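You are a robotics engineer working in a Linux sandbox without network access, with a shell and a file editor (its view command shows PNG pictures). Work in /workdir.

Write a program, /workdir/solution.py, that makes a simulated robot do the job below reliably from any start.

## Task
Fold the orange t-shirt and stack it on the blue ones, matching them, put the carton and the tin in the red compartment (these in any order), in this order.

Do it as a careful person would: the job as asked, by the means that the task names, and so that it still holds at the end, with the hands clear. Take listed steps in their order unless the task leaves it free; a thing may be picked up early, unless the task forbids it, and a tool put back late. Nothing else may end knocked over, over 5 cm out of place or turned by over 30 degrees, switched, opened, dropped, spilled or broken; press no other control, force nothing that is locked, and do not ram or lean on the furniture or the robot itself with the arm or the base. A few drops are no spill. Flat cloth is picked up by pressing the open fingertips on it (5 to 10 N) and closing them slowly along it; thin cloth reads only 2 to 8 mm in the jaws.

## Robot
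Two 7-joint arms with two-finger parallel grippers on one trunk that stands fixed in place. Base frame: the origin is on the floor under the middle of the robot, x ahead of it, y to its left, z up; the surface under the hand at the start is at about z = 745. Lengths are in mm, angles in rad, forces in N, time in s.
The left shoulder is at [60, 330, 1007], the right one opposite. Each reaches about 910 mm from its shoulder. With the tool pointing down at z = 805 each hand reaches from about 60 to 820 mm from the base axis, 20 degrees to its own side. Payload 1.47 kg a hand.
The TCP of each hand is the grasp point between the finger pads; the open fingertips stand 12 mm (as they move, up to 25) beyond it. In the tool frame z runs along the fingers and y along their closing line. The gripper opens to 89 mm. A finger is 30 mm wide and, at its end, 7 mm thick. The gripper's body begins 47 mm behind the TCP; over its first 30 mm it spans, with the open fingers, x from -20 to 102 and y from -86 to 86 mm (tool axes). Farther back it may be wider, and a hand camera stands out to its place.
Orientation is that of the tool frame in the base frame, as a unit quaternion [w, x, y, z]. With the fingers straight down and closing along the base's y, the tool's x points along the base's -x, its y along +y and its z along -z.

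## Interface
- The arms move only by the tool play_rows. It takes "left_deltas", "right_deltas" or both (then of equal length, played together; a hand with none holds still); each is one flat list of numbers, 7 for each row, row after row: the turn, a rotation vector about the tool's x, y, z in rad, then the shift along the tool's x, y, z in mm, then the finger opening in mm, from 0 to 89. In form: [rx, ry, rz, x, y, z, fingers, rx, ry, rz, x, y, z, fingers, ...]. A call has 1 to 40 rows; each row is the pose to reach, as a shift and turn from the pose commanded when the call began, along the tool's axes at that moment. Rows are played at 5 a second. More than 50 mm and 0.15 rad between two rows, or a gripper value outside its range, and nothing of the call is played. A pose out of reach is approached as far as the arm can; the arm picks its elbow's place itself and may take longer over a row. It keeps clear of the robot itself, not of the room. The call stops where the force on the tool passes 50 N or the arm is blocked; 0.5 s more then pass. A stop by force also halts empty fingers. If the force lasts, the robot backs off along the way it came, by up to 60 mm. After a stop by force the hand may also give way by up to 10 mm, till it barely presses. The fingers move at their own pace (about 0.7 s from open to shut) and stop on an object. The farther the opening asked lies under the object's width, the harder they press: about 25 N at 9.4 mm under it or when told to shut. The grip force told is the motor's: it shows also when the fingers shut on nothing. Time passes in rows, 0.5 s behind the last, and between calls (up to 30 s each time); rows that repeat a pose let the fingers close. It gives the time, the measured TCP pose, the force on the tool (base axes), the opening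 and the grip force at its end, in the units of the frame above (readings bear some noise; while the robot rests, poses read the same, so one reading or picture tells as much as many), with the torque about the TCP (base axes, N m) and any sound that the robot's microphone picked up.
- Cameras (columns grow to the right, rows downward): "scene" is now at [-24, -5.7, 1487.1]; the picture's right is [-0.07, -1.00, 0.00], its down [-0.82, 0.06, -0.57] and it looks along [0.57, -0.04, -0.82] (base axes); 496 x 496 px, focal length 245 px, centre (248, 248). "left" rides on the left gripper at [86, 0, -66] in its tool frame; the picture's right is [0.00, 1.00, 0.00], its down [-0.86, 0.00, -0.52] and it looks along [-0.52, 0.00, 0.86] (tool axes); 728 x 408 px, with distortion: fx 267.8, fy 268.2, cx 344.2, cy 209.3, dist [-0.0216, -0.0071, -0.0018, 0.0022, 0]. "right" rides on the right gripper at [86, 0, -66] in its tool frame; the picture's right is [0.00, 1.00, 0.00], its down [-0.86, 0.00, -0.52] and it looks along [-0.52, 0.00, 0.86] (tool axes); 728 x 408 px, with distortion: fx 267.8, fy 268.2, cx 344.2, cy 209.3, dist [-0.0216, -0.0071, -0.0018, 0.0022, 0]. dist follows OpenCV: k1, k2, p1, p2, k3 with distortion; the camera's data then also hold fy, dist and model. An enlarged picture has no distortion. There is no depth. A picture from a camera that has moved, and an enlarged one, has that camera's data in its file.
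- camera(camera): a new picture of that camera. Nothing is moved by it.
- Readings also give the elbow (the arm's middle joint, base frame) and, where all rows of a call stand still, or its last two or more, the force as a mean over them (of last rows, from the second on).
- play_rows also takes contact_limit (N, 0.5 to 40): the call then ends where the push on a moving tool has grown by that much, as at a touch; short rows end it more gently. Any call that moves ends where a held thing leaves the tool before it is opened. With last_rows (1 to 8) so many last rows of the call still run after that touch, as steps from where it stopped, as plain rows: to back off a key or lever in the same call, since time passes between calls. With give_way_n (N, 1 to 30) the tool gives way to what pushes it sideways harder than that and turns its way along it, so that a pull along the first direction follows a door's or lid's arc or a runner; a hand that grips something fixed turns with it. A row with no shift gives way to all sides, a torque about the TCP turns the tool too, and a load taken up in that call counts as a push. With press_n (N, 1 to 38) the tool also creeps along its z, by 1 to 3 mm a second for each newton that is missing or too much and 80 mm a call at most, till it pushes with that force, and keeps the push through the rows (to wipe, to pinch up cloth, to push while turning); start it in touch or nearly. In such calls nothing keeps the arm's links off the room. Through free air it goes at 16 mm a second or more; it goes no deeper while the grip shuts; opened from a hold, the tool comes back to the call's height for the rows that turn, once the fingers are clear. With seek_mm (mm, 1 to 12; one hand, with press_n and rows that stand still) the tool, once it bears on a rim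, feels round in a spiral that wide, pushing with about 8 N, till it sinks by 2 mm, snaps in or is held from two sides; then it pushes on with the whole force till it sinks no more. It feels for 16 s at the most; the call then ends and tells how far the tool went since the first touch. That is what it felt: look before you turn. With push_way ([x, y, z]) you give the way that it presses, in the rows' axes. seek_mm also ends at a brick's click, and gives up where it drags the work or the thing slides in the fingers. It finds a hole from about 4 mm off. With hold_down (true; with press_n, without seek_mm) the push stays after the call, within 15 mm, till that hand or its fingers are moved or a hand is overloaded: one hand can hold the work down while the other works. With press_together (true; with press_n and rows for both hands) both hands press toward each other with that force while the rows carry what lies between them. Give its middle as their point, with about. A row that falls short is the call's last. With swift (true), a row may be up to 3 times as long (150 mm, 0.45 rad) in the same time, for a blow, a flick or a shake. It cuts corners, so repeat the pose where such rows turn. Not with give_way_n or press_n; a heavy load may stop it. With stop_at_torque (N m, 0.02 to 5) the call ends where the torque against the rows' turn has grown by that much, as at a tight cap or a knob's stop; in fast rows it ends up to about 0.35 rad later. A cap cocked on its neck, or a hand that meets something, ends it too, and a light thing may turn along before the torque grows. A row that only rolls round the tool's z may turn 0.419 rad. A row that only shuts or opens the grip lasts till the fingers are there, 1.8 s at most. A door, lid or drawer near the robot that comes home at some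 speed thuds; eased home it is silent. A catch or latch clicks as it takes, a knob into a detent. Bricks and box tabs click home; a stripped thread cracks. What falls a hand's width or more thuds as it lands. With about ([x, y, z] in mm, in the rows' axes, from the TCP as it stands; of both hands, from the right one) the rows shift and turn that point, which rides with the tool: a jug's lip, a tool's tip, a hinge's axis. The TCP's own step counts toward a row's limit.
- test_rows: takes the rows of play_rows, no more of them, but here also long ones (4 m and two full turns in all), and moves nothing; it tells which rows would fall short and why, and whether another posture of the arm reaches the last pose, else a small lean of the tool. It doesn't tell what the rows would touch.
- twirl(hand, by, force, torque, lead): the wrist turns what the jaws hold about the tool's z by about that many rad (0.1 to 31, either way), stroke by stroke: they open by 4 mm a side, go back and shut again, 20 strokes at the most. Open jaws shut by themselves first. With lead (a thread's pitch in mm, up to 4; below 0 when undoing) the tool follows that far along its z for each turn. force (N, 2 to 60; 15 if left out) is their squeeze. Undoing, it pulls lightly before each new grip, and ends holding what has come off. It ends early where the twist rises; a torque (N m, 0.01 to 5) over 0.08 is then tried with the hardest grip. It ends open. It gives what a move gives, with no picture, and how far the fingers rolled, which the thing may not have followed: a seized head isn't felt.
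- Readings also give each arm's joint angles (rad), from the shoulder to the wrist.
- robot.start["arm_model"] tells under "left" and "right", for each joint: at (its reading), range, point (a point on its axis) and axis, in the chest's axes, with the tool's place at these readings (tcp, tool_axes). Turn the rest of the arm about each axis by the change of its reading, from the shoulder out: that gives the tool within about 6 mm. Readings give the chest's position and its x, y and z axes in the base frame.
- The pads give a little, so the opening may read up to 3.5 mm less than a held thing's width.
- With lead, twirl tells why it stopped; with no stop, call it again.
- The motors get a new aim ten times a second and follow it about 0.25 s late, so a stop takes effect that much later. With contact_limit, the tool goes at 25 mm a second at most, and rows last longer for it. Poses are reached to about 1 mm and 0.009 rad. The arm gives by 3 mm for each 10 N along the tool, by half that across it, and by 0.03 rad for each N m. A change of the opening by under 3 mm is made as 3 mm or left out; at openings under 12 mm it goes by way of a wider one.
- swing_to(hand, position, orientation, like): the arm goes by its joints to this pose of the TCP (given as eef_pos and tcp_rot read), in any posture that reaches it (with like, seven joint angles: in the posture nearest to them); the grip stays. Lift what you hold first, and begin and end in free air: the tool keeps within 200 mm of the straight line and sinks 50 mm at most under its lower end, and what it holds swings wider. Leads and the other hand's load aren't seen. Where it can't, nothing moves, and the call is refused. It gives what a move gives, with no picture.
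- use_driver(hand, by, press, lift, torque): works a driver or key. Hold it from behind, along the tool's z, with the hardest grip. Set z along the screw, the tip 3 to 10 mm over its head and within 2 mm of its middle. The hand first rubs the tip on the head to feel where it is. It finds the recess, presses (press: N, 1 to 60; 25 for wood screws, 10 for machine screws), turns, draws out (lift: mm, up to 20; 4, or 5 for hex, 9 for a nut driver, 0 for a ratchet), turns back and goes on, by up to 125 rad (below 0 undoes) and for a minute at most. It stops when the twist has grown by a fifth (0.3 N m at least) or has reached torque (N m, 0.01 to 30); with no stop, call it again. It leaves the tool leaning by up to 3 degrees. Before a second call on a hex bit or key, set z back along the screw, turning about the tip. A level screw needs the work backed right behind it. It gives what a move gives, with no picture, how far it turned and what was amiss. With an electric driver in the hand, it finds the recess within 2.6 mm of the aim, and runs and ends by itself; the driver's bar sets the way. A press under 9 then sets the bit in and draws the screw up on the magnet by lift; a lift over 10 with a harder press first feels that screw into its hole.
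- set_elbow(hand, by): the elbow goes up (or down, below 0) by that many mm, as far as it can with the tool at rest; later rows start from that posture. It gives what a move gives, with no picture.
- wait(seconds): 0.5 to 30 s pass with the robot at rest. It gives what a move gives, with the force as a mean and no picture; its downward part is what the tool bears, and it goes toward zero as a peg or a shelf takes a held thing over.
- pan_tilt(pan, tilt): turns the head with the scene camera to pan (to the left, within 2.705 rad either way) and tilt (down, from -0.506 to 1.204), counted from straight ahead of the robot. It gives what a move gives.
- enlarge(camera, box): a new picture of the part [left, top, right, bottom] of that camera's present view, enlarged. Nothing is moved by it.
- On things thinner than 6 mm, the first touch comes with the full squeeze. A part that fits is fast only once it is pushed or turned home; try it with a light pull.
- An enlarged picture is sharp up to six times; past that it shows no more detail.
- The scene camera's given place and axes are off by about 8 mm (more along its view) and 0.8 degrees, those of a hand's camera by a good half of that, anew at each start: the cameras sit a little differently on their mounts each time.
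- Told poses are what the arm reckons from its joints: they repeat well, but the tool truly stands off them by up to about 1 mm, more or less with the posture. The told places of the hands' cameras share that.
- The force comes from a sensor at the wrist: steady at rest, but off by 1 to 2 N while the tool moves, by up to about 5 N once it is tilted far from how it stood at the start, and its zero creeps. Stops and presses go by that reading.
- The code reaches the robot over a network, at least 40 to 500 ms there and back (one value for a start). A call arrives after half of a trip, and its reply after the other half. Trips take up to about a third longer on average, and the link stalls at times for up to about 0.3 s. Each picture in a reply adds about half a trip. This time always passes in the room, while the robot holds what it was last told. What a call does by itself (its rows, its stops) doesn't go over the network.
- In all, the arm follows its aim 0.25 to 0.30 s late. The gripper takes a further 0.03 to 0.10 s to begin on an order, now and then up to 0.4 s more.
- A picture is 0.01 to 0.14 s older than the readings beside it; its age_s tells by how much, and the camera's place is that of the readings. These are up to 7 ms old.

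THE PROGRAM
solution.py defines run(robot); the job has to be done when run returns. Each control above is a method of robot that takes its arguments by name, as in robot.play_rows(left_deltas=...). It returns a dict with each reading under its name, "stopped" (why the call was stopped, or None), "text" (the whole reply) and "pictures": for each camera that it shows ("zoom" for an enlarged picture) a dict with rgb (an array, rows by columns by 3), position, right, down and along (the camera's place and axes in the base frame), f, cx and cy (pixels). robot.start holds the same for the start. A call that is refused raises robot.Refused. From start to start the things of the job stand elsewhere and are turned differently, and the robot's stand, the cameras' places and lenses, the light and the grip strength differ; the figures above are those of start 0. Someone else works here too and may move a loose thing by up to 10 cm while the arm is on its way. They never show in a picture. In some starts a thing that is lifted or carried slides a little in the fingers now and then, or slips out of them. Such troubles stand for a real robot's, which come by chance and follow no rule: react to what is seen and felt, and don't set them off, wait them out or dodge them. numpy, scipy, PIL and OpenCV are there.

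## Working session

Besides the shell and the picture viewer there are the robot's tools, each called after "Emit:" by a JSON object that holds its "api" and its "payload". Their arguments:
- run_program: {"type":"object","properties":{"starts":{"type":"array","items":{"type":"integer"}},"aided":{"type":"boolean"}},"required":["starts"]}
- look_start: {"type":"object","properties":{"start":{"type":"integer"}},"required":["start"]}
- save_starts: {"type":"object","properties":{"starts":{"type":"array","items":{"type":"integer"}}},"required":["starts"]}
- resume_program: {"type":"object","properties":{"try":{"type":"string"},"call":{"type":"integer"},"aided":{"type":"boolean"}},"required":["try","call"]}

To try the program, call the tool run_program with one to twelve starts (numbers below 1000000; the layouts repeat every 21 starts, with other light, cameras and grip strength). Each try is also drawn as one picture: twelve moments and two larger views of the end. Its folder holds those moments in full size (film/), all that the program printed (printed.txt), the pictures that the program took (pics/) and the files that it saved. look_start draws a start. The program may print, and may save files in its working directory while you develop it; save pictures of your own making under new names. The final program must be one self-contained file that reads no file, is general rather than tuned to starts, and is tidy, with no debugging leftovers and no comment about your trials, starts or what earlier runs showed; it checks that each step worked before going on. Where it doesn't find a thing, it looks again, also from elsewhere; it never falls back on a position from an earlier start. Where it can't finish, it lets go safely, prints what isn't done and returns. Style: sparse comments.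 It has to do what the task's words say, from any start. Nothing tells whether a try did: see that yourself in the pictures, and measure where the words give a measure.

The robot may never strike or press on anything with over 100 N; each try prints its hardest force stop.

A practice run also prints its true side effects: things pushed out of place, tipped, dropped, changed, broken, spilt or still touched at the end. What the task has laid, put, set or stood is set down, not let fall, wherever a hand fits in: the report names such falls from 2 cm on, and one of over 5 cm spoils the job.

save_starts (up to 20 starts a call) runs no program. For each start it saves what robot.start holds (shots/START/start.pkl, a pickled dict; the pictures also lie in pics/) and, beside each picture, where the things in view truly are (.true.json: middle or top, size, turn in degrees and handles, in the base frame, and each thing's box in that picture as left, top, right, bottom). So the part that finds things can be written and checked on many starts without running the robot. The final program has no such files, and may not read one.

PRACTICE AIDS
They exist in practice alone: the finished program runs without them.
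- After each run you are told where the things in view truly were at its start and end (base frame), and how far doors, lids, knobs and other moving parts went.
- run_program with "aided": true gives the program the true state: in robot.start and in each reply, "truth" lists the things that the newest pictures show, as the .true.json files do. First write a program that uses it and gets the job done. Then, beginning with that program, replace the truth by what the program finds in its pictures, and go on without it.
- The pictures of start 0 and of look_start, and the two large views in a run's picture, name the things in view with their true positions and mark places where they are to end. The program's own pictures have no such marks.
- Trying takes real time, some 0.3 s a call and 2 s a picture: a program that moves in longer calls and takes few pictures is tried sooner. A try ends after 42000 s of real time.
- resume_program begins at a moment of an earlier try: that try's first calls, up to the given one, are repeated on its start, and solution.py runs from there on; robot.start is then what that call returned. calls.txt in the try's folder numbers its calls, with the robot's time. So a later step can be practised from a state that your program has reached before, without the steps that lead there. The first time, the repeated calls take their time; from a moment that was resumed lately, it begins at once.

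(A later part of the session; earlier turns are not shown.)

```bash
cd /workdir; cat src/a_geom.py src/b_vision.py src/c_shapes.py
```

```text
"""Fold the orange t-shirt, stack it on the blue pile, then put the carton and the tin in the red compartment."""
import cv2
import numpy as np
from scipy.ndimage import gaussian_filter1d
from scipy.optimize import least_squares
from scipy.spatial.transform import Rotation
from scipy.stats import theilslopes

PI = np.pi
HANDS = ("left", "right")
SIDE = {"left": 1, "right": -1}
SHOULDER = {h: np.array([60.0, 330.0 * SIDE[h], 1007.0]) for h in HANDS}
DOWN = np.diag([-1.0, 1.0, -1.0])
TABLE = 745.0
TIP = 25.0


class Trouble(Exception):
    pass


def norm(v):
    return np.linalg.norm(v, axis=-1)


def unit(v):
    return np.asarray(v, float) / max(norm(v), 1e-9)


def heading(a):
    return np.array([np.cos(a), np.sin(a)])


def angle(v):
    return np.arctan2(v[1], v[0])


def left_of(v):
    return np.array([-v[1], v[0]])


def wrap(a, period=2 * PI):
    return (a + period / 2) % period - period / 2


class Axes:
    """A frame on the table: v runs along `way`, u to the left of it."""

    def __init__(self, origin, way):
        self.origin, self.v = np.asarray(origin, float), unit(way)
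        self.u = left_of(self.v)

    def local(self, points):
        return (np.asarray(points) - self.origin) @ np.array([self.u, self.v]).T

    def world(self, points):
        return self.origin + np.asarray(points, float) @ np.array([self.u, self.v])


# ---------------------------------------------------------------- pictures

def project(cam, points):
    d = np.asarray(points, float) - cam["position"]
    depth = np.maximum(d @ cam["along"], 1.0)
    return np.stack([cam["cx"] + cam["f"] * (d @ cam["right"]) / depth,
                     cam["cy"] + cam["f"] * (d @ cam["down"]) / depth], -1)


def corrected(cam, fix):
    turn = Rotation.from_rotvec(fix[3:]).as_matrix()
    axes = {k: turn @ cam[k] for k in ("right", "down", "along")}
    return dict(cam, position=cam["position"] + fix[:3], **axes)


def disc(size):
    return cv2.getStructuringElement(cv2.MORPH_ELLIPSE, (size, size))


class View:
    """A picture redrawn from above on a level plane, 1 mm a pixel."""

    def __init__(self, cam, centre, half, z, white=None):
        self.corner = np.asarray(centre, float) + half
        rows, cols = np.mgrid[:int(2 * half[0]), :int(2 * half[1])]
        plane = np.stack([self.corner[0] - rows, self.corner[1] - cols, np.full(rows.shape, z)], -1)
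        uv = project(cam, plane).astype(np.float32)
        self.rgb = cv2.remap(cam["rgb"], uv[..., 0], uv[..., 1], cv2.INTER_LINEAR)
        soft = cv2.GaussianBlur(self.rgb.astype(np.float32), (0, 0), 1.0) + 2
        if white is None:
            pale = (soft.min(2) > 0.62 * soft.max(2)) & (soft.min(2) > 60) & (soft.max(2) < 245)
            white = np.median(soft[pale], 0) if pale.any() else np.ones(3)
        self.white, self.glare, self.lit = white, soft[..., 0] > 250, soft.max(2) > 22
        r, g, b = np.moveaxis(soft / white, 2, 0)
        self.g, self.b = g / r, b / r

    def colour(self, name):
        g, b = self.g, self.b
        hue = g - 0.42 - 0.58 * b
        return self.lit & {"orange": (b < 0.6) & (hue > -0.11) & ((hue < 0.045) | self.glare),
                           "red": (hue < -0.2) & (b < 0.22 + 0.6 * g),
                           "pink": (hue < -0.2) & (b >= 0.22 + 0.6 * g) & (b < 1.1),
                           "reddish": (hue < -0.09) & (b < 1.1),
                           "gold": (hue > -0.02) & (b < 0.85),
                           "blue": b > 1.9}[name]

    def blobs(self, mask, close=1, opening=5):
        """Outlines of the patches of a mask, largest first, anticlockwise, a point each mm."""
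        mask = cv2.morphologyEx(mask.astype(np.uint8), cv2.MORPH_CLOSE, disc(close))
        mask = cv2.morphologyEx(mask, cv2.MORPH_OPEN, disc(opening))
        found = cv2.findContours(mask, cv2.RETR_EXTERNAL, cv2.CHAIN_APPROX_NONE)[0]
        found = sorted((c for c in found if cv2.contourArea(c) > 150), key=cv2.contourArea, reverse=True)
        return [even(self.corner - c[:, 0, ::-1]) for c in found]


def even(line):
    line = gaussian_filter1d(line.astype(float), 1.5, axis=0, mode="wrap")
    if cv2.contourArea(line.astype(np.float32), True) < 0:
        line = line[::-1]
    line = np.vstack([line, line[:1]])
    along = np.r_[0, np.cumsum(norm(np.diff(line, axis=0)))]
    steps = np.arange(0, along[-1], 1.0)
    return np.stack([np.interp(steps, along, line[:, i]) for i in (0, 1)], -1)


def area(line):
    return cv2.contourArea(line.astype(np.float32))


def middle(line):
    m = cv2.moments(line.astype(np.float32))
    return np.array([m["m10"], m["m01"]]) / m["m00"]


def finger_offset(cam, tip, rot):
    """Where the shut fingertips show in a picture, against where they should; and how well they match."""
    def silhouette(margin, back):
        box = [tip + rot @ [i * (15 + margin), j * (6 + margin), z]
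               for i in (-1, 1) for j in (-1, 1) for z in (-back, margin)]
        hull = cv2.convexHull(project(cam, box).astype(np.float32))
        mask = np.zeros(cam["rgb"].shape[:2], np.uint8)
        return cv2.fillConvexPoly(mask, np.round(hull * 16).astype(np.int32), 255, cv2.LINE_AA, 4) / 255

    zone = silhouette(7, 17)
    inner = silhouette(0, 45) * zone
    if not inner.any():
        return np.zeros(2), 0
    kernel = ((zone - inner) / (zone - inner).sum() - inner / inner.sum()).astype(np.float32)
    x, y, w, h = cv2.boundingRect((zone > 0).astype(np.uint8))
    span = int(45 * cam["f"] / norm(tip - cam["position"]))
    grey = np.pad(np.clip(cam["rgb"].max(2), 45, 95).astype(np.float32) / 50, span, mode="edge")
    score = cv2.matchTemplate(grey[y:y + h + 2 * span, x:x + w + 2 * span], kernel[y:y + h, x:x + w], cv2.TM_CCORR)
    row, col = np.unravel_index(score.argmax(), score.shape)
    return np.array([col - span, row - span], float), score.max()


class Box:
    """The smallest rectangle round an outline, with v along its long sides."""

    def __init__(self, line):
        centre, (a, b), degrees = cv2.minAreaRect(line.astype(np.float32))
        self.centre, self.long, self.short = np.array(centre), max(a, b), min(a, b)
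        self.yaw = wrap(np.radians(degrees) + (PI / 2 if b > a else 0), PI)
        self.fill = area(line) / max(a * b, 1)

    def fits(self, long, short, slack):
        return abs(self.long - long) < slack and abs(self.short - short) < slack


def share(view, line, colour):
    inside = np.zeros(view.g.shape, np.uint8)
    cv2.fillPoly(inside, [np.round((view.corner - line)[:, ::-1]).astype(np.int32)], 1)
    return view.colour(colour)[inside > 0].mean()


def find_felt(view):
    for line in view.blobs(view.colour("red"), 5, 11):
        box = Box(line)
        if 170 < box.long < 290 and 45 < box.short < 110:
            return box


def find_carton(view):
    for line in view.blobs(view.colour("pink"), 11, 7):
        box = Box(line)
        if box.fits(74, 54, 19) and box.fill > 0.7:
            return box


def find_tin(view):
    """The lid is a red disc in a gold ring."""
    radius = norm(np.moveaxis(np.mgrid[-25:26, -25:26], 0, -1))

    def within(colour, inner, outer):
        zone = ((radius >= inner) & (radius < outer)).astype(np.float32)
        return cv2.filter2D(view.colour(colour).astype(np.float32), -1, zone / zone.sum())

    score = within("reddish", 0, 18) * within("gold", 19, 24) * (1 - within("reddish", 19, 24))
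    if score.max() > 0.45:
        centre = view.corner - np.unravel_index(score.argmax(), score.shape)
        return Box(centre + 25 * heading(np.linspace(0, 2 * PI, 24)).T)


COLLAR = np.array([(91, 24), (78, 16), (65, 8), (53, 0), (42, 7), (28, 11), (14, 14), (0, 14)], float)
COLLAR = np.vstack([COLLAR, COLLAR[-2::-1] * (-1, 1)])
LENGTH, HALF_BODY = 430.0, 153.0
SHAPE = np.array([(53, 0), (143, 43), (240, 130), (178, 205), (153, 205), (153, 430)], float)
SHAPE = np.vstack([SHAPE, SHAPE[::-1] * (-1, 1)])


def middle_near(line, point, radius):
    return line[norm(line - point) < radius].mean(0)


class Shirt:
    """The shirt's outline as it lies. Axes given to it start at the collar and run to the hem."""

    def __init__(self, view, line):
        self.line, self.area, self.middle = line, area(line), middle(line)
        self.printed = (1 - share(view, line, "orange")) * self.area

    def at(self, index):
        return self.line[np.asarray(index) % len(self.line)]

    def collar(self, axes):
        """The point midway between the collar's tips. Sets `misfit`, how badly the outline there matches a collar."""
        model = COLLAR @ [-1, 1j]
        model = model - model.mean()
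        local, best = axes.local(self.line), []
        starts = np.flatnonzero(local[:, 1] < local[:, 1].min() + 70)
        for span in range(100, 126, 3):
            steps = np.r_[-45, -30, -15, np.linspace(0, span, 9).round(), span + 15, span + 30, span + 45]
            seen = self.at(starts[:, None] + steps.astype(int)) @ [1, 1j]
            seen -= seen.mean(1, keepdims=True)
            error = (abs(seen) ** 2).sum(1) + (abs(model) ** 2).sum() - 2 * abs(seen @ model.conj())
            best.append((np.sqrt(error.min() / len(model)), starts[error.argmin()], span))
        self.misfit, first, span = min(best)
        return (self.at(first) + self.at(first + span)) / 2

    def hem(self, axes):
        local = axes.local(self.line)
        return {s: self.line[np.argmax(local @ (0.7 * s, 1))] for s in (1, -1)}

    def along_edge(self, guess, offset):
        """Axes that run beside the folded edge on the u side, `offset` from it."""
        top = guess.local(self.line)[:, 1].min()
        edge = np.array([(self.reach(guess, 1, v), v) for v in top + np.arange(60, 390, 10)])
        slope, u = theilslopes(edge[:, 0], edge[:, 1], method="joint")[:2]
        axes = Axes(guess.world((u - offset, 0)), guess.v + slope * guess.u)
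        say("edge", round(np.degrees(slope), 1), round(u - offset), "collar", axes.local(self.collar(axes)).round(), round(self.misfit, 1))
        return Axes(axes.world((0, axes.local(self.line)[:, 1].min())), axes.v)

    def reach(self, axes, side, v, span=4):
        """How far the cloth extends to one side at a place along its length."""
        local = axes.local(self.line)
        off = abs(local[:, 1] - v)
        return (side * local[off < off.min() + span, 0]).max()

    def end(self, axes, way, u, span=6):
        local = axes.local(self.line)
        off = abs(local[:, 0] - u)
        return way * (way * local[off < off.min() + span, 1]).max()
```

```bash
cd /workdir; cat src/d_arms.py src/e_job.py
```

```text
# ---------------------------------------------------------------- arms

def pose(xy, height, yaw, lean=(0, 0), grip=0):
    """The shut fingertips' x, y and height over the table; yaw; the level way that they lean; the opening."""
    return np.array([xy[0], xy[1], height, yaw, lean[0], lean[1], grip], float)


def edit(q, by=(0, 0, 0), **parts):
    q = q.copy()
    for name, index in (("xy", slice(0, 2)), ("height", 2), ("yaw", 3), ("lean", slice(4, 6)), ("grip", 6)):
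        if name in parts:
            q[index] = parts[name]
    q[:3] += by
    return q


def frame(q):
    return (Rotation.from_rotvec([q[5], -q[4], 0]) * Rotation.from_rotvec([0, 0, q[3]])).as_matrix() @ DOWN


def tcp(q):
    return q[:3] + (0, 0, TABLE) - TIP * frame(q)[:, 2]


def azimuth(hand, point):
    return angle(np.asarray(point[:2]) - SHOULDER[hand][:2])


def distance(hand, point):
    return norm(np.asarray(point)[..., :2] - SHOULDER[hand][:2])


def wrist(hand, q):
    z = frame(q)[:, 2]
    d = tcp(q) - 247 * z - SHOULDER[hand]
    return d - 76 * unit(d - z * (d @ z))


def reachable(hand, q, closing=(0, 0)):
    """The pose with the tool leant outward as far as the arm's length calls for, and little of that along `closing`."""
    q, way = q.copy(), heading(azimuth(hand, q))
    way = unit(way - 0.75 * (way @ closing) * np.asarray(closing))
    for _ in range(60):
        if norm(wrist(hand, q)) < 636:
            break
        q[4:6] += 0.02 * way
    return q


def posture(hand, q):
    """Joint angles for a pose with the elbow up."""
    upper, fore = 297.7, 351.2
    d = wrist(hand, q)
    way, r = angle(d), min(norm(d), 645)
    elbow = PI + 0.4 - np.arccos((upper ** 2 + fore ** 2 - r ** 2) / (2 * upper * fore))
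    lift = np.arctan2(norm(d[:2]), d[2]) - np.arccos((upper ** 2 + r ** 2 - fore ** 2) / (2 * upper * r)) - 0.177
    pitch = PI - lift - elbow - q[4:6] @ heading(way)
    return [float(j) for j in (-SIDE[hand] * way, lift, 0, elbow, 0, pitch, SIDE[hand] * (q[3] - way) - PI)]


def links(hand, q):
    """Points along the hand and the arm, with the elbow up."""
    d, z = wrist(hand, q), frame(q)[:, 2]
    lift = posture(hand, q)[1] + 0.177
    elbow = SHOULDER[hand] + 297.7 * np.array([*heading(angle(d)) * np.sin(lift), np.cos(lift)])
    joints = [tcp(q) - 50 * z, tcp(q) - 247 * z, SHOULDER[hand] + d, elbow, SHOULDER[hand]]
    return np.vstack([np.linspace(a, b, 9) for a, b in zip(joints, joints[1:])])


def clearance(poses):
    left, right = (links(h, reachable(h, poses[h])) for h in HANDS)
    return norm(left[:, None] - right).min()


def yaw_for(hand, xy, closing, turn=0.0, camera=None):
    """A yaw that shuts the jaws along `closing`, leaves the wrist room to turn, and has the camera toward `camera`."""
    neutral = azimuth(hand, xy) + SIDE[hand] * PI
    options = angle(closing) + PI / 2 + PI * np.arange(-5, 6)

    def cost(yaw):
        twist = max(abs(yaw - neutral), abs(yaw + turn - neutral))
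        return twist + 100 * (twist > 2.8) + (0 if camera is None else 5 * heading(yaw) @ unit(camera))

    return min(options, key=cost)


class Arms:
    def __init__(self, robot):
        self.robot, self.last, self.q = robot, robot.start, {}
        for h in HANDS:
            roll = self.last[h + "_joint angles"][6]
            self.q[h] = pose((0, 0), 0, azimuth(h, self.last[h + "_eef_pos"]) + SIDE[h] * (PI + roll), grip=self.width(h))
            self.sync(h)

    def width(self, hand):
        return self.last[hand + "_grip_width"]

    def measured(self, hand):
        w, x, y, z = self.last[hand + "_tcp_rot"]
        rot = Rotation.from_quat([x, y, z, w]).as_matrix()
        return np.array(self.last[hand + "_eef_pos"]) + TIP * rot[:, 2], rot

    def sync(self, hand):
        tip, rot = self.measured(hand)
        lean = unit(rot[:2, 2]) * np.arccos(np.clip(-rot[2, 2], -1, 1))
        upright = Rotation.from_rotvec([-lean[1], lean[0], 0]).as_matrix() @ rot @ DOWN
        old = self.q[hand]
        self.q[hand] = pose(tip, tip[2] - TABLE, old[3] + wrap(angle(upright[:, 0]) - old[3]), lean, old[6])

    def call(self, name, **args):
        reply = getattr(self.robot, name)(**args)
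        if "left_eef_pos" in reply:
            self.last = reply
        return reply

    def play(self, rows, **options):
        """Plays poses, a row each. Returns why the arms stopped early, or None."""
        count = max(len(v) for v in rows.values())
        for first in range(0, count, 40):
            args = {}
            for h, poses in rows.items():
                p0, r0, flat = tcp(self.q[h]), frame(self.q[h]), []
                for i in range(first, min(count, first + 40)):
                    q = self.q[h] = poses[min(i, len(poses) - 1)]
                    flat += [*Rotation.from_matrix(r0.T @ frame(q)).as_rotvec(), *r0.T @ (tcp(q) - p0), q[6]]
                args[h + "_deltas"] = [float(x) for x in flat]
            reply = self.call("play_rows", **args, **options)
            for h in rows:
                short = any(key.startswith(h + " hand out of reach") for key in reply)
                off = norm(np.array(reply[h + "_eef_pos"]) - tcp(self.q[h])) > 9
                if reply["stopped"] or short or off or "press_n" in options:
                    self.sync(h)
            if reply["stopped"]:
                return reply["stopped"]

    def go(self, goals, step=42, hold=0, **options):
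        """Moves through a list of poses for each hand, `step` mm a row at most (one value, or one for each leg)."""
        goals = {h: [reachable(h, q) for q in (g if isinstance(g, list) else [g])] for h, g in goals.items()}
        legs = max(len(g) for g in goals.values())
        now, rows = {h: self.q[h] for h in goals}, {h: [] for h in goals}
        for leg, size in enumerate(np.broadcast_to(step, legs)):
            aim = {h: g[min(leg, len(g) - 1)] for h, g in goals.items()}
            change = {h: aim[h] - now[h] for h in goals}
            n = max(1, *(int(np.ceil(max(norm(c[:3]) / size, (abs(c[3]) + norm(c[4:6])) / 0.14))) for c in change.values()))
            for h in goals:
                rows[h] += [edit(now[h] + change[h] * i / n, grip=aim[h][6]) for i in range(1, n + 1)]
            now = aim
        return self.play({h: r + r[-1:] * hold for h, r in rows.items()}, **options)

    def swing(self, hand, q):
        """Goes through free air to a pose, with the elbow up."""
        q = reachable(hand, edit(q, grip=self.q[hand][6]))
        if np.allclose(q, self.q[hand], atol=0.02):
            return
        x, y, z, w = Rotation.from_matrix(frame(q)).as_quat()
        try:
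            reply = self.call("swing_to", hand=hand, position=tcp(q).tolist(),
                              orientation=[float(v) for v in (w, x, y, z)], like=posture(hand, q))
        except self.robot.Refused:
            self.go({hand: q})
            return
        self.q[hand] = q
        if reply["stopped"] or norm(np.array(reply[hand + "_eef_pos"]) - tcp(q)) > 8:
            self.sync(hand)

    def pinch(self, spots, thick=5, centred=False, tilt=None):
        """Pinches up cloth. A spot gives the inner finger's place, the way to the outer one, the gap and the yaw."""
        low = {}
        for h, (place, out, gap, yaw) in spots.items():
            low[h] = reachable(h, pose(place + out * gap / 2 * (not centred), thick + 2, yaw, tilt[h] if tilt else (0, 0), gap), out)
            low[h][2] += 18 * norm(low[h][4:6])
        if len(low) > 1 and clearance(low) < 120:
            raise Trouble("the hands would meet")
        for h in low:
            self.swing(h, edit(low[h], height=170))
        self.go({h: [edit(q, by=(0, 0, 22)), q] for h, q in low.items()}, step=(46, 14))
        rows = {}
        for h, (_, out, gap, _) in spots.items():
            shut = [edit(self.q[h], by=(*-out * gap / 2 * t * (not centred), 0), grip=gap * (1 - t)) for t in (0.25, 0.5, 0.75, 1, 1)]
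            rows[h] = [self.q[h]] * max(3, thick // 3) + shut
        self.play(rows, press_n=7)
        return all(self.width(h) > 1.0 for h in spots)

    def let_go(self, hands, gap=26):
        goals = {}
        for h in hands:
            q = edit(self.q[h], grip=gap)
            back = -frame(q)[:, 2]
            clear = edit(q, by=60 * back)
            goals[h] = [q, q, edit(q, by=16 * back), clear, edit(clear, height=max(170, clear[2]))]
        self.go(goals, step=(46, 46, 16, 30, 46))


# ---------------------------------------------------------------- the job

PILE_TOP = 47.0
PILE_SIZE = (184.0, 224.0)
P = {}


class Job:
    def __init__(self, robot):
        self.arms = Arms(robot)
        self.scene = self.tidy(robot.start["pictures"]["scene"])
        self.fix = np.zeros(6)
        self.white = self.felt = self.tray = None

    # ---- looking

    @staticmethod
    def tidy(picture):
        return {k: np.asarray(v) if isinstance(v, (list, tuple)) else v for k, v in picture.items()}

    def enlarge(self, name, cam, centre, half, z):
        corners = [[centre[0] + i * half[0], centre[1] + j * half[1], z] for i in (-1, 1) for j in (-1, 1)]
        uv = project(cam, corners)
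        rows, cols = cam["rgb"].shape[:2]
        box = np.clip([*uv.min(0), *uv.max(0)], 0, (cols - 1, rows - 1) * 2)
        return self.tidy(self.arms.call("enlarge", camera=name, box=[int(v) for v in box])["pictures"]["zoom"])

    def park(self, hands=HANDS):
        for h in hands:
            y = 560 if h == "left" else -500 if self.tray is None else max(-560, self.tray.origin[1] - 60)
            self.arms.swing(h, pose((540, y), 240, SIDE[h] * PI))

    def look(self, centre, half, z=TABLE + 3, tag=""):
        self.park()
        cam = corrected(self.enlarge("scene", self.scene, centre, half, z), self.fix)
        return View(cam, centre, half, z, self.white)

    def look_down(self, hand, xy, half, z, height, yaw=None, tag=""):
        """A view from a hand's camera, held over a place."""
        yaw = SIDE[hand] * PI if yaw is None else yaw
        q = pose(xy, height, yaw, -0.3 * heading(yaw))
        q[:2] -= (frame(q) @ (86, 0, -66 - TIP))[:2]
        self.arms.swing(hand, q)
        self.arms.go({hand: edit(self.arms.q[hand], grip=89)}, hold=3)
        return self.glance(hand, xy, half, z)

    def glance(self, hand, xy, half, z, tag=""):
        tip, rot = self.arms.measured(hand)
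        cam = {"position": tip + rot @ (86, 0, -66 - TIP), "right": rot @ (0, 1, 0), "down": rot @ (-0.857, 0, -0.515),
               "along": rot @ (-0.515, 0, 0.857), "f": 268, "cx": 344, "cy": 209, "rgb": np.empty((408, 728, 0))}
        return View(self.enlarge(hand, cam, xy, half, z), xy, half, z)

    def calibrate(self):
        """Corrects the scene camera's place by where the shut fingertips show."""
        seen = []
        for x, y, height in ((400, -40, 85), (620, -90, 150), (440, -200, 85), (560, -260, 150)):
            if len(seen) >= 6:
                break
            for h in HANDS if y < self.arms.q["left"][1] - 150 else HANDS[::-1]:
                self.arms.swing(h, pose((x, y + 140 * SIDE[h]), height + 60, SIDE[h] * PI, (-0.35 if x < 500 else -0.15, 0)))
            self.arms.go({h: edit(self.arms.q[h], height=height, grip=0) for h in HANDS}, hold=4)
            cam = self.enlarge("scene", self.scene, (x, y), (100, 210), TABLE + height)
            for h in HANDS:
                tip, rot = self.arms.measured(h)
                offset, score = finger_offset(cam, tip, rot)
                if score > 0.6:
                    seen.append((cam, tip, project(cam, tip) + offset))
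            self.arms.go({h: edit(self.arms.q[h], height=210) for h in HANDS})

        def misfit(fix):
            errors = [(project(corrected(cam, fix), tip) - uv) * norm(tip - cam["position"]) / cam["f"] for cam, tip, uv in seen]
            return np.concatenate([*errors, fix[:3] / 7, fix[3:] / 0.011])

        self.fix = least_squares(misfit, np.zeros(6), loss="soft_l1", f_scale=2, x_scale=[7] * 3 + [0.011] * 3).x

    def survey(self):
        self.white = self.look((560, -120), (150, 150)).white
        view = self.look((500, -450), (300, 320), TABLE + 7, tag="tray")
        self.felt = find_felt(view)
        if self.felt is None:
            raise Trouble("the red compartment is not in sight")
        way = heading(wrap(self.felt.yaw + PI / 2, PI))
        self.tray = Axes(self.felt.centre - 134 * way, way)
        self.near = self.tray.origin[0] - 190

    def small_things(self):
        view = self.look((self.near + 270, self.tray.origin[1] + 560), (280, 400), TABLE + 23, tag="small")
        return {"carton": find_carton(view), "tin": find_tin(view)}

    def see_shirt(self, centre=None, half=(300, 330), tag=""):
        places = [((self.near + 330, self.tray.origin[1] + 400), (370, 620))]
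        if centre is not None:
            places.insert(0, (centre, half))
        for centre, half in places:
            view = self.look(centre, half, tag=tag)
            lines = view.blobs(view.colour("orange"))
            if lines and area(lines[0]) > 9000 and (abs(lines[0] - centre) < np.array(half) - 4).all():
                return Shirt(view, lines[0])
        raise Trouble("the orange t-shirt is not in sight")
```

```bash
cd /workdir; cat src/f_fold.py src/g_things.py src/h_run.py dev/hooks.py dev/v10.py
```

```text
    # ---- spreading the shirt

    def choose_site(self, outline, spots, turns, pairs=()):
        """Axes at which an outline is clear of other things and each hand reaches its spots (hand, u, v, spare)."""
        grid = np.stack(np.meshgrid(self.near + np.arange(0, 330, 8), np.arange(-480, 200, 8)), -1).reshape(-1, 1, 2)
        outline = np.asarray(outline, float)
        outline = np.vstack([np.linspace(a, b, 5) for a, b in zip(outline, np.roll(outline, 1, 0))])
        best = []
        for turn in turns:
            axes = Axes((0, 0), heading(turn))
            cloth = grid + axes.world(outline)
            gap = (abs(self.tray.local(cloth)) - (130, 180)).max(-1).min(-1) - 25
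            for thing in self.things:
                gap = np.minimum(gap, norm(cloth - thing).min(-1) - 75)
            gap = np.minimum(gap, (cloth[..., 0].min(-1) - self.near) / 3)
            far = np.zeros(len(grid))
            for h, u, v, spare in spots:
                points = grid[:, 0] + axes.world((u, v))
                far = np.maximum(far, distance(h, points) - spare)
                gap = np.minimum(gap, points[:, 0] - max(self.near + 15, 290))
            cost = np.maximum(far, 700) + 0.1 * far - 1.5 * np.minimum(gap, 0) + 20 * abs(turn - np.mean(turns))
            for i in np.argsort(cost)[:200:20]:
                axes = Axes(grid[i, 0], heading(turn))
                room = min([clearance({h: pose(axes.world(p), 0, 0) for h, p in zip(HANDS, pair)}) for pair in pairs], default=200)
                best.append((cost[i] + max(0, 175 - room), turn, *grid[i, 0]))
        cost, turn, x, y = min(best)
        say("site", round(cost), round(np.degrees(turn)), round(x), round(y))
        return Axes((x, y), heading(turn))

    def drag_out(self, shirt):
        """Draws the heap by its outermost corner to the free middle of the table."""
        arms = self.arms
        tip = shirt.line[np.argmax(shirt.line @ heading(-1.25))]
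        out = unit(tip - shirt.middle)
        arms.pinch({"left": (tip - 45 * out, out, 36, yaw_for("left", tip, out))}, thick=10)
        end = np.array([max(490, self.near + 175), max(min(-180, tip[1] - 270), self.tray.origin[1] + 190)])
        q = edit(arms.q["left"], lean=(0, 0))
        arms.go({"left": [edit(q, height=80), edit(q, xy=end + 0.3 * (tip - end), height=80), edit(q, xy=end, height=15)]})
        arms.let_go(["left"], 36)
        return end + (90, 130)

    def hang_and_lay(self, points, site, length, gap, thick=5, give=40, ease=8, lean=0.3, drag=20, tag=""):
        """Pinches the cloth at two points, hangs it taut between them, and lays it down trailing along the site's v."""
        arms = self.arms
        across = unit(points["left"] - points["right"])
        turn, out = wrap(angle(site.u) - angle(across)), left_of(across)
        spots = {h: (p, out, gap, yaw_for(h, p, out, turn, camera=SIDE[h] * across)) for h, p in points.items()}
        if not arms.pinch(spots, thick, centred=True):
            arms.let_go(HANDS)
            return False
        start = dict(arms.q)
        half = norm(start["left"][:2] - start["right"][:2]) / 2

        def both(centre, height, share=1.0, lean=0.0):
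            way = heading(angle(across) + turn * share)
            return {h: pose(centre + SIDE[h] * half * way, height, start[h][3] + turn * share, site.v * lean) for h in HANDS}

        def follow(path, **options):
            return arms.go({h: [p[h] for p in path] for h in HANDS}, **options)

        here, top, height = (start["left"][:2] + start["right"][:2]) / 2, site.world((0, length + drag)), length + 15
        over = here + 0.7 * (self.shirt.middle - here)
        follow([both(here + 0.3 * (over - here), 100, 0), both(over, height - 30, 0)]
               + [both(over + (top - over) * t, height, t) for t in (0.33, 0.67, 1)], hold=2)
        half += give
        follow([both(top, height)], step=4, contact_limit=3)
        half = (norm(arms.q["left"][:2] - arms.q["right"][:2]) - ease) / 2
        say("spacing", tag, round(norm(start["left"][:2] - start["right"][:2])), round(2 * half))
        self.note(tag)
        path = ((0.88, 0.88, 0), (0.62, 0.66, 0), (0.3, 0.36, 0.3), (0.08, 0.12, 0.8), (0, 0, 1))
        follow([both(site.world((0, b * (length + drag))), 11 + z * (length - 11), 1, lean * t) for b, z, t in path], step=38)
        arms.let_go(HANDS, gap)
        return True

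    def hang_by_sleeves(self):
        line = self.shirt.line[::4]
        ends = line[list(np.unravel_index(norm(line[:, None] - line).argmax(), (len(line),) * 2))]
        ends = ends[np.argsort(-ends[:, 1])]
        points = {h: p + 20 * unit(middle_near(self.shirt.line, p, 45) - p) for h, p in zip(HANDS, ends)}
        site = self.choose_site([(235, 0), (160, 90), (153, 310), (-153, 310), (-160, 90), (-235, 0)],
                                [(h, SIDE[h] * u, v, spare) for h in HANDS for u, v, spare in ((131, 292, -10), (220, 0, 0), (220, 330, 110))],
                                np.arange(-0.1, 0.55, 0.05))
        self.hang_and_lay(points, site, 330, 36, thick=8, give=55, ease=12, drag=-10, tag="hang1")
        self.shirt = self.see_shirt(site.world((0, 160)), (260, 330), tag="laid")
        return site

    def hang_by_hem(self, site):
        hem = self.shirt.hem(site)
        axes = Axes((hem[1] + hem[-1]) / 2, left_of(hem[-1] - hem[1]))
        say("hem", round(norm(hem[1] - hem[-1])))
        gap, points = P["hemgap"], {}
        for h in HANDS:
            u = SIDE[h] * (norm(hem[1] - hem[-1]) / 2 - P["inset"])
            points[h] = axes.world((u, self.shirt.end(axes, 1, u) - gap / 2 - P["hemmargin"]))
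        site = self.choose_site([(u, LENGTH - v) for u, v in SHAPE],
                                [("left", 90, 18, 0), ("right", 90, 390, 0), ("left", 131, 0, 0), ("right", -131, 0, 0),
                                 ("left", 131, 430, 120), ("right", -131, 430, 120)],
                                np.arange(-0.25, 0.3, 0.05), [((90, 18), (90, 390))])
        self.hang_and_lay(points, Axes(site.world((0, 15)), site.v), 420, gap, give=20, lean=P["laylean"], tag="hang2")
        self.shirt = self.see_shirt(site.world((0, 215)), tag="flat")
        return Axes(site.world((0, LENGTH)), -site.v)

    def note(self, tag):
        pass

    # ---- folding

    def first_side(self, guess):
        """Lifts the face-up shirt by the fold line of one side and lays it face down, that side on top."""
        shirt, fold = self.shirt, PILE_SIZE[0] / 2
        hem = shirt.hem(guess)
        collar = shirt.collar(guess)
        axes = Axes(collar, (hem[1] + hem[-1]) / 2 - collar)
        say("flat", round(shirt.area), round(shirt.misfit, 1), "hem", axes.local(hem[1]).round(), axes.local(hem[-1]).round())
        low = axes.local(hem[-1])[0] + HALF_BODY - P["hemfold"]
        points = {"right": axes.world((-fold, shirt.end(axes, -1, -fold) + 22)),
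                  "left": axes.world((low, shirt.end(axes, 1, low) - 20))}
        site = self.choose_site([(min(u, fold), v) for u, v in SHAPE],
                                [("left", -135, 412, 0), ("right", -230, 150, 0), ("right", -62, 412, 0), ("left", 62, 40, 0),
                                 ("right", fold, 40, 0), ("left", -250, 412, 110), ("right", -250, 40, 110)],
                                np.arange(1.0, 1.6, 0.05))
        line = Axes(site.world((fold - 8, 225)), -site.u)
        self.hang_and_lay(points, line, 340, P["gap"], give=15, ease=P["ease"], lean=P["laylean"], tag="hang3")
        self.shirt = self.see_shirt(site.world((-70, 215)), (260, 320), tag="side1")
        return self.shirt.along_edge(site, fold)

    def turn_over(self, moves, gap, thick=5, end=12, lean=0.5, apart=0.0):
        """Pinches cloth and folds it over. A move gives the inner finger's place, where it is to go, and the way out."""
        arms = self.arms
        mid = np.mean([m[0] for m in moves.values()], 0)
        spots = {h: (p, out, gap, yaw_for(h, p, out, camera=p - mid if len(moves) > 1 else None)) for h, (p, _, out) in moves.items()}
        tilt = {h: apart * unit(mid - m[0]) for h, m in moves.items()}
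        if not arms.pinch(spots, thick, tilt=tilt):
            arms.let_go(moves)
            return False
        paths = {}
        for h, (_, goal, out) in moves.items():
            q, radius = arms.q[h], norm(goal - arms.q[h][:2]) / 2
            paths[h] = [pose(q[:2] + (goal - q[:2]) * (1 - np.cos(PI * t)) / 2,
                             6 + (end - 6) * t + P["arc"] * radius * np.sin(PI * t), q[3], tilt[h] + out * lean * t)
                        for t in np.linspace(0, 1, 9)[1:]]
        arms.go(paths, step=36)
        arms.let_go(moves, min(gap, 30))
        return True

    def second_side(self, axes):
        shirt, fold, gap = self.shirt, PILE_SIZE[0] / 2, P["gap2"]
        local = axes.local(shirt.line)
        sleeve = local[(local[:, 1] > 40) & (local[:, 1] < 240)]
        u, v = sleeve[sleeve[:, 0] < sleeve[:, 0].min() + 20].mean(0)
        cuff = (shirt.reach(axes, -1, v) - 6 - gap, v, fold)
        v = shirt.end(axes, 1, -120) - 19
        hem = (shirt.reach(axes, -1, v) - 3 - gap, v, P["hemfold2"])
        say("second", np.round(cuff), np.round(hem))
        moves = {h: (axes.world((-u, v)), axes.world((u - 2 * f - 5, v)), -axes.u) for h, (u, v, f) in zip(HANDS, (hem, cuff))}
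        self.turn_over(moves, gap, end=14, lean=P["lean2"])
        self.shirt = self.see_shirt(axes.world((0, 215)), (220, 320), tag="side2")
        return self.shirt.along_edge(axes, fold)

    def fold_half(self, axes):
        shirt, gap, moves = self.shirt, P["gap3"], {}
        way = -1 if P["collar_over"] else 1
        row = 400 if way == 1 else 70
        centre = (shirt.reach(axes, 1, row) - shirt.reach(axes, -1, row)) / 2
        for h, u in (("right", 0),) if P["one"] else (("left", 64), ("right", -64)):
            v = shirt.end(axes, way, centre + u) - way * (5 + gap)
            moves[h] = (axes.world((centre + u, v)), axes.world((u, 2 * PILE_SIZE[1] - v + way * 10)), way * axes.v)
        self.turn_over(moves, gap, thick=11, end=22, lean=0.3, apart=0 if P["one"] else P["apart"])
        self.shirt = self.see_shirt(axes.world((0, 215)), (220, 320), tag="half")

    # ---- stacking

    def see_pile(self, tag=""):
        guess = self.tray.world((0, -46))
        return self.look_down("right", guess, (230, 170), TABLE + PILE_TOP - 3, 370, tag=tag)

    def stack(self, axes, pile):
        arms, shirt, gap = self.arms, self.shirt, P["tgap"]
        way = -1 if P["collar_over"] else 1
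        out = way * axes.v
        u = (shirt.reach(axes, 1, 222 - way * 50) - shirt.reach(axes, -1, 222 - way * 50)) / 2
        inner = axes.world((u, shirt.end(axes, way, u))) + out * (P["tmargin"] - gap)
        turn = wrap(angle(pile.v) - angle(axes.v))
        arms.pinch({"right": (inner, out, gap, yaw_for("right", inner, out, turn))}, thick=20)
        q = edit(arms.q["right"], lean=(0, 0))
        yaw = q[3] + turn
        end = -PILE_SIZE[1] / 2 + 20

        def over(back, height, lean=0):
            return pose(pile.world((0, end + back)), PILE_TOP + height, yaw, pile.v * lean)

        lean = np.clip((distance("right", pile.world((0, end))) - 250) / 270, 0, 0.4)
        arms.go({"right": [edit(q, by=(*-out * 45, 0), height=120), edit(q, by=(*-out * 140, 0), height=280), over(215, 240)]}, step=38, hold=3)
        self.note("hang4")
        path = ((212, 205, 0), (160, 145, 0.2), (75, 70, 0.6), (20, 32, 0.9), (0, 16, 1))
        arms.go({"right": [over(back, height, lean * t) for back, height, t in path]}, step=28)
        arms.let_go(["right"], gap)

    # ---- the carton and the tin

    def home_in(self, hand, name, xy):
        """Brings the open jaws over a thing, looking again from just above it. Returns its rectangle, or None."""
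        arms, find = self.arms, {"carton": find_carton, "tin": find_tin}[name]
        box = find(self.look_down(hand, xy, (130, 130), TABLE + 25, 170, tag=name))
        for _ in range(3):
            if box is None:
                return None
            closing = heading(box.yaw) if name == "carton" else np.array([0.0, 1.0])
            turn = wrap(self.felt.yaw - angle(closing), PI)
            arms.go({hand: pose(box.centre, 45, yaw_for(hand, box.centre, closing, turn, camera=(1, 0)), grip=89)}, hold=1)
            old, box = box, find(self.glance(hand, box.centre, (70, 70), TABLE + 25, tag=name + "2"))
            if box is not None and norm(box.centre - old.centre) < 8:
                return box
            if box is None:
                box = find(self.look_down(hand, old.centre, (150, 150), TABLE + 25, 200))

    def shift(self, hand, name, xy, path, floor):
        arms = self.arms
        box = self.home_in(hand, name, xy)
        if box is None:
            return False
        q = edit(arms.q[hand], xy=box.centre)
        arms.go({hand: [q, edit(q, height=-3 if name == "carton" else 0)]}, step=16)
        grip = 62 if name == "carton" else 38
        arms.go({hand: edit(arms.q[hand], grip=grip)}, hold=5)
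        q = arms.q[hand]
        yaw = q[3] + wrap(self.felt.yaw + PI / 2 - q[3], PI)
        stop = arms.go({hand: [edit(q, by=(0, 0, 7))] + [edit(q, xy=p, by=(0, 0, up), yaw=yaw) for p, up in path]}, step=30)
        arms.go({hand: edit(arms.q[hand], height=q[2] + floor + 6)}, step=15)
        arms.go({hand: edit(arms.q[hand], height=q[2] + floor - 3)}, step=4, contact_limit=4)
        q = edit(arms.q[hand], grip=min(89, arms.width(hand) + 16))
        arms.go({hand: [q, q, q, edit(q, by=(0, 0, 35)), edit(q, height=170)]}, step=(40, 40, 40, 20, 46))
        return stop is None

    def put_away(self, name, offset):
        relay = np.array([max(470, self.near + 130), max(-120, self.tray.origin[1] + 270)])
        box = self.small_things()[name]
        if box is None:
            raise Trouble("the %s is not in sight" % name)
        self.shift("left", name, box.centre, [(relay, 7)], 0)
        self.park(["left"])
        felt = Axes(self.felt.centre, self.tray.v)
        self.shift("right", name, relay, [(felt.world((215, -20)), 8), (felt.world((200, 0)), 34), (felt.world((offset, 0)), 34)], 5)

    def do(self):
        self.calibrate()
        self.survey()
        self.things = [box.centre for box in self.small_things().values() if box is not None]
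        self.shirt = self.see_shirt(tag="heap")
        self.shirt = self.see_shirt(self.drag_out(self.shirt), (220, 300), tag="dragged")
        axes = self.hang_by_hem(self.hang_by_sleeves())
        axes = self.second_side(self.first_side(axes))
        self.fold_half(axes)
        view = self.see_pile("pile")
        box = Box(view.blobs(view.colour("blue"), 9)[0])
        self.pile = Axes(box.centre, heading(box.yaw))
        self.stack(axes, self.pile)
        self.see_pile("top")
        self.look(self.pile.origin, (170, 170), tag="end")


def run(robot):
    Job(robot).do()

# ---- development hooks
import pickle, time, traceback
LOG=[]; T0=time.time(); TAG=['']
def say(*a):
    with open("notes.txt","a") as f: print(*a,file=f)
STARTS=[382.6,365.1,377.0,363.6,406.8,456.4,397.0,383.5,423.6,360.3,443.0,469.1,354.7,380.4,387.5,422.5,421.4,380.0,403.6,439.1]
def layout(robot): return int(np.argmin(np.abs(np.array(STARTS)-robot.start['left_eef_pos'][0])))
_call=Arms.call
def call(s,name,**a):
    try: r=_call(s,name,**a)
    except s.robot.Refused as e: say('REFUSED',name,e); raise
    import sys; f=sys._getframe(1); st=[]
    while f and len(st)<7:
        if f.f_code.co_name not in('play','go','w','<lambda>','do','run','_run'): st.append(f.f_code.co_name)
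        if f.f_code.co_name in('do','_run'): break
        f=f.f_back
    LOG.append((TAG[0] if name=='enlarge' else '',r if name=='enlarge' else {k:v for k,v in r.items() if k!='pictures'}))
    l=s.last; I=lambda v:np.round(v).astype(int).tolist()
    say(len(LOG),name[:5],'/'.join(st[::-1]),TAG[0] if name=='enlarge' else '','t',l['t'],'real %.0f'%(time.time()-T0),*[(h[0],I(np.array(l[h+'_eef_pos'])),l[h+'_wrist_force'],l[h+'_grip_width']) for h in HANDS],[k[:5]+str(v) for k,v in r.items() if 'reach' in k] or '',r.get('stopped') or '',r.get('sound') or '')
    return r
Arms.call=call
VIEWS=[]
def tagged(fn):
    def w(s,*a,tag='',**k):
        old=TAG[0]; TAG[0]=tag or old
        try:
            v=fn(s,*a,**k)
            if TAG[0] and fn.__name__!='look_down': VIEWS.append((TAG[0],v.corner,v.white,v.rgb))
            return v
        finally: TAG[0]=old
    return w
for _n in('look','look_down','glance'): setattr(Job,_n,tagged(getattr(Job,_n)))
def note(s,tag):
    TAG[0]=tag; q=s.arms.q['right']; two=tag!='hang4'; c=(s.arms.q['left'][:2]+q[:2])/2 if two else q[:2]
    s.enlarge('scene',s.scene,c,(260,300) if two else (160,190),TABLE+q[2]*.6); TAG[0]=''
Job.note=note
_run=run
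JOB=[]
_init=Job.__init__
def init(s,r): _init(s,r); JOB.append(s)
Job.__init__=init
def run(robot):
    try:
        variant(layout(robot)); say('variant',layout(robot),P); _run(robot)
    except Exception: say(traceback.format_exc()); print('crash')
    finally:
        j=JOB[0]; pickle.dump(LOG,open('log.pkl','wb')); pickle.dump((VIEWS,j.fix),open('views.pkl','wb'))
        say('fix',j.fix.round(3),'felt',j.felt and (j.felt.centre,j.felt.yaw),'pile',hasattr(j,'pile') and (j.pile.origin,j.pile.v))
def variant(n):
    k={0:0,1:1,2:2,3:3,4:4,5:5,6:6,7:7,8:8,18:9,10:10,14:11}.get(n,0)
    P.update(hemgap=(24,30)[k%2], inset=(22,35)[k//2%2], hemmargin=(3,3,-3)[k%3], laylean=(.3,.6)[k//3%2], hemfold=(88,82)[k//6],
             gap=(30,24,36)[k%3], ease=(8,3)[k%2], gap2=(20,28)[k//2%2], hemfold2=(78,85)[k%2], lean2=(.4,.8)[k//4%2], arc=.72,
             gap3=30, collar_over=k in(2,5,8), one=k in(3,7,11), apart=(.27,.2)[k%2], tmargin=(-8,8,8)[k//2%3], tgap=(44,52,36)[k//2%3])
```

```bash
cd /workdir/tmp; cat vw.py tags.py sm.py util.py dry.py; ls ../runs ../runs/010* | head -50; nproc; free -g
```

```text
import sys,pickle,numpy as np,cv2
from util import *
def views(run):
    V,fix=pickle.load(open(run+'/views.pkl','rb')); return V
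if __name__=='__main__':
    pre,tags,starts,cols,sc=sys.argv[1],sys.argv[2].split(','),sys.argv[3].split(','),int(sys.argv[4]),float(sys.argv[5])
    out=sys.argv[6] if len(sys.argv)>6 else 'o.png'
    ims=[];lab=[]
    for s in starts:
        V=views(f'../runs/{pre}_start{s}')
        for t in tags:
            m=[v for v in V if v[0]==t]
            if m:
                im=m[-1][3]; im=np.clip(im*(175/m[-1][2].mean()),0,255).astype(np.uint8)
                ims.append(cv2.resize(im,None,fx=sc,fy=sc,interpolation=cv2.INTER_AREA)); lab.append(f'{s} {t}')
    tile(ims,cols,out,lab)
import sys,pickle,glob,numpy as np,cv2
from util import *
def pics(run):
    L=pickle.load(open(run+'/log.pkl','rb')); out={}
    for t,r in L:
        for k,p in (r.get('pictures') or {}).items():
            if t and k in('zoom','scene') and len(r['pictures'])==1:
                p=dict(p); 
                for a in('position','right','down','along'): p[a]=np.array(p[a])
                out.setdefault(t,[]).append(p)
    return out
if __name__=='__main__':
    pre=sys.argv[1]; tag=sys.argv[2]; starts=sys.argv[3].split(','); cols=int(sys.argv[4]); sc=float(sys.argv[5]) if len(sys.argv)>5 else 1
    ims=[];lab=[]
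    for s in starts:
        P=pics(f'../runs/{pre}_start{s}')
        for t in tag.split(','):
            if t in P:
                im=P[t][-1]['rgb']; ims.append(cv2.resize(im,None,fx=sc,fy=sc,interpolation=cv2.INTER_AREA)); lab.append(f'{s} {t}')
    tile(ims,cols,'o.png',lab)
import sys,re,pickle,numpy as np
pre=sys.argv[1]
for s in sys.argv[2].split(','):
    N=open(f'../runs/{pre}_start{s}/notes.txt').read().split('\n'); L=pickle.load(open(f'../runs/{pre}_start{s}/log.pkl','rb'))
    out=[];prev=''
    for i,l in enumerate(N):
        m=re.match(r'(\d+) (\w+) (\S*)',l)
        if m:
            r=L[int(m[1])-1][1]; st=m[3]; w='%.1f/%.1f'%(r.get('left_grip_width',0),r.get('right_grip_width',0))
            if m[2]=='play_' and st.endswith('pinch') and prev.endswith('pinch'): out.append('['+st.split('/')[0][:12]+' '+w+']')
            txt=[str(v)[:70] for k,v in r.items() if 'reach' in k]
            if txt: out.append('#%s REACH %s'%(m[1],txt[0]))
            if r.get('stopped') and 'as much as was asked' not in r['stopped']: out.append('#%s STOP %s'%(m[1],r['stopped'][:110]))
            prev=st if m[2]=='play_' else ''
        elif l.startswith(('REFUSED','solution.Tr','Trouble','Value','Index','Key','Name','Type','Attr')) or (len(sys.argv)>3 and l.startswith(tuple(sys.argv[3].split(',')))): out.append(l[:70].replace('spacing ',''))
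    print(s,' '.join(out))
import sys,pickle,json,glob,numpy as np,cv2
def load(png):
    c=json.load(open(png[:-4]+'.json')); c={k:(np.array(v) if isinstance(v,list) else v) for k,v in c.items()}
    c['rgb']=cv2.imread(png)[...,::-1].copy(); return c
def proj(cam,P):
    d=np.asarray(P,float)-cam['position']; z=d@cam['along']; x=d@cam['right']/z; y=d@cam['down']/z
    if cam.get('dist') is not None:
        k1,k2,p1,p2,k3=cam['dist']; r=x*x+y*y; s=1+r*(k1+r*(k2+r*k3)); x,y=x*s+2*p1*x*y+p2*(r+2*x*x),y*s+p1*(r+2*y*y)+2*p2*x*y
    return np.stack([cam['cx']+cam['f']*x,cam['cy']+cam.get('fy',cam['f'])*y],-1)
def rect(cam,c,hx=300,hy=300,z=748,s=1.0,grid=0):
    X,Y=np.meshgrid(c[0]+hx-np.arange(int(2*hx*s))/s,c[1]+hy-np.arange(int(2*hy*s))/s,indexing='ij')
    uv=proj(cam,np.stack([X,Y,0*X+z],-1)).astype(np.float32)
    im=cv2.remap(cam['rgb'],uv[...,0],uv[...,1],cv2.INTER_LINEAR)
    if grid:
        for x in range(-2000,2000,grid):
            r=int((c[0]+hx-x)*s); k=int((c[1]+hy-x)*s)
            if 0<=r<im.shape[0]: im[r,::3]=(0,255,255); cv2.putText(im,str(x),(0,r),0,.35,(0,0,0),1)
            if 0<=k<im.shape[1]: im[::3,k]=(0,255,255); cv2.putText(im,str(x),(k,10),0,.35,(0,0,0),1)
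    return im
def tile(ims,cols,out,labels=None):
    rows=[]
    ims=[np.ascontiguousarray(i) for i in ims]
    for i,l in zip(ims,labels or []): cv2.putText(i,str(l),(4,24),0,0.55,(0,255,0),2)
    for r in range(0,len(ims),cols):
        h=max(i.shape[0] for i in ims[r:r+cols])
        rows.append(np.hstack([np.pad(i,((0,h-i.shape[0]),(0,2),(0,0))) for i in ims[r:r+cols]]))
    W=max(r.shape[1] for r in rows)
    cv2.imwrite(out,np.vstack([np.pad(r,((0,2),(0,W-r.shape[1]),(0,0))) for r in rows])[...,::-1])
import sys,os,importlib; sys.path[:0]=['/workdir','/workdir/dev']
from mock2 import Mock2; import solution as S, numpy as np
for n in map(int,sys.argv[1].split(',')):
    importlib.reload(S)
    if os.path.exists('notes.txt'): os.remove('notes.txt')
    m=Mock2(n,S); f=S.Job.choose_site; m.sites=[]
    def g(s,*a): m.sites.append(f(s,*a)); return m.sites[-1]
    S.Job.choose_site=g; leans=[]; p=S.Arms.pinch
    def pinch(s,spots,*a,**k):
        r=p(s,spots,*a,**k); leans.append('/'.join('%.2f,%.2f'%(abs(s.q[h][4:6]@spots[h][1]),abs(s.q[h][4:6]@S.left_of(spots[h][1]))) for h in spots).replace('0.00,0.00','-').replace('0.','.')+(' c%d'%S.clearance(s.q) if len(spots)>1 and S.clearance(s.q)<200 else '')); return r
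    S.Arms.pinch=pinch
    S.run(m); t=open('notes.txt').read()
    print(n,m.st['t'],[l[5:] for l in t.split('\n') if l.startswith('site')],' | '.join(leans),t[t.index('Traceback'):][-700:] if 'Traceback' in t else '')
../runs:
002_start1
003_start0
004_start0
005_start0
005_start2
005_start3
006_start0
006_start1
006_start2
006_start3
006_start4
006_start5
007_start0
007_start11
007_start19
007_start4
008_start0
008_start1
008_start10
008_start11
008_start2
008_start3
008_start4
008_start5
008_start6
008_start7
008_start8
008_start9
009_start0
009_start1
009_start10
009_start16
009_start19
009_start2
009_start3
009_start4
009_start5
009_start6
009_start7
009_start8
010_start0
010_start1
010_start10
010_start14
010_start18
010_start2
010_start3
010_start4
010_start5
2
               total        used        free      shared  buff/cache   available
Mem:               3           0           3           0           0           3
Swap:              0           0           0
```

View /workdir/start0/pics/000_scene.png

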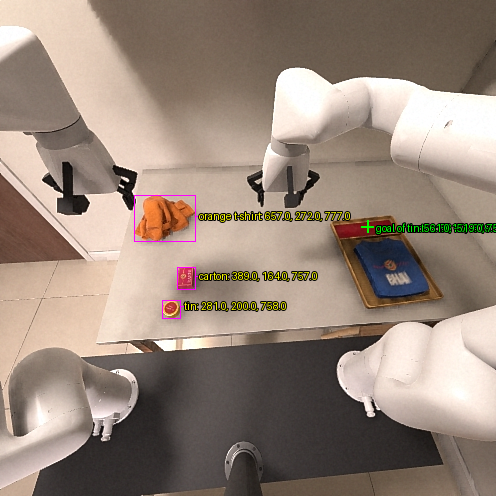

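```bash
cd /workdir/tmp; python vw.py 010 flat,side1,side2,half,top 3,5,8 5 0.6 o1.png; python tags.py 010 hang4,top,pile 3,5,8 3 0.6
```

```text
(no output)
```

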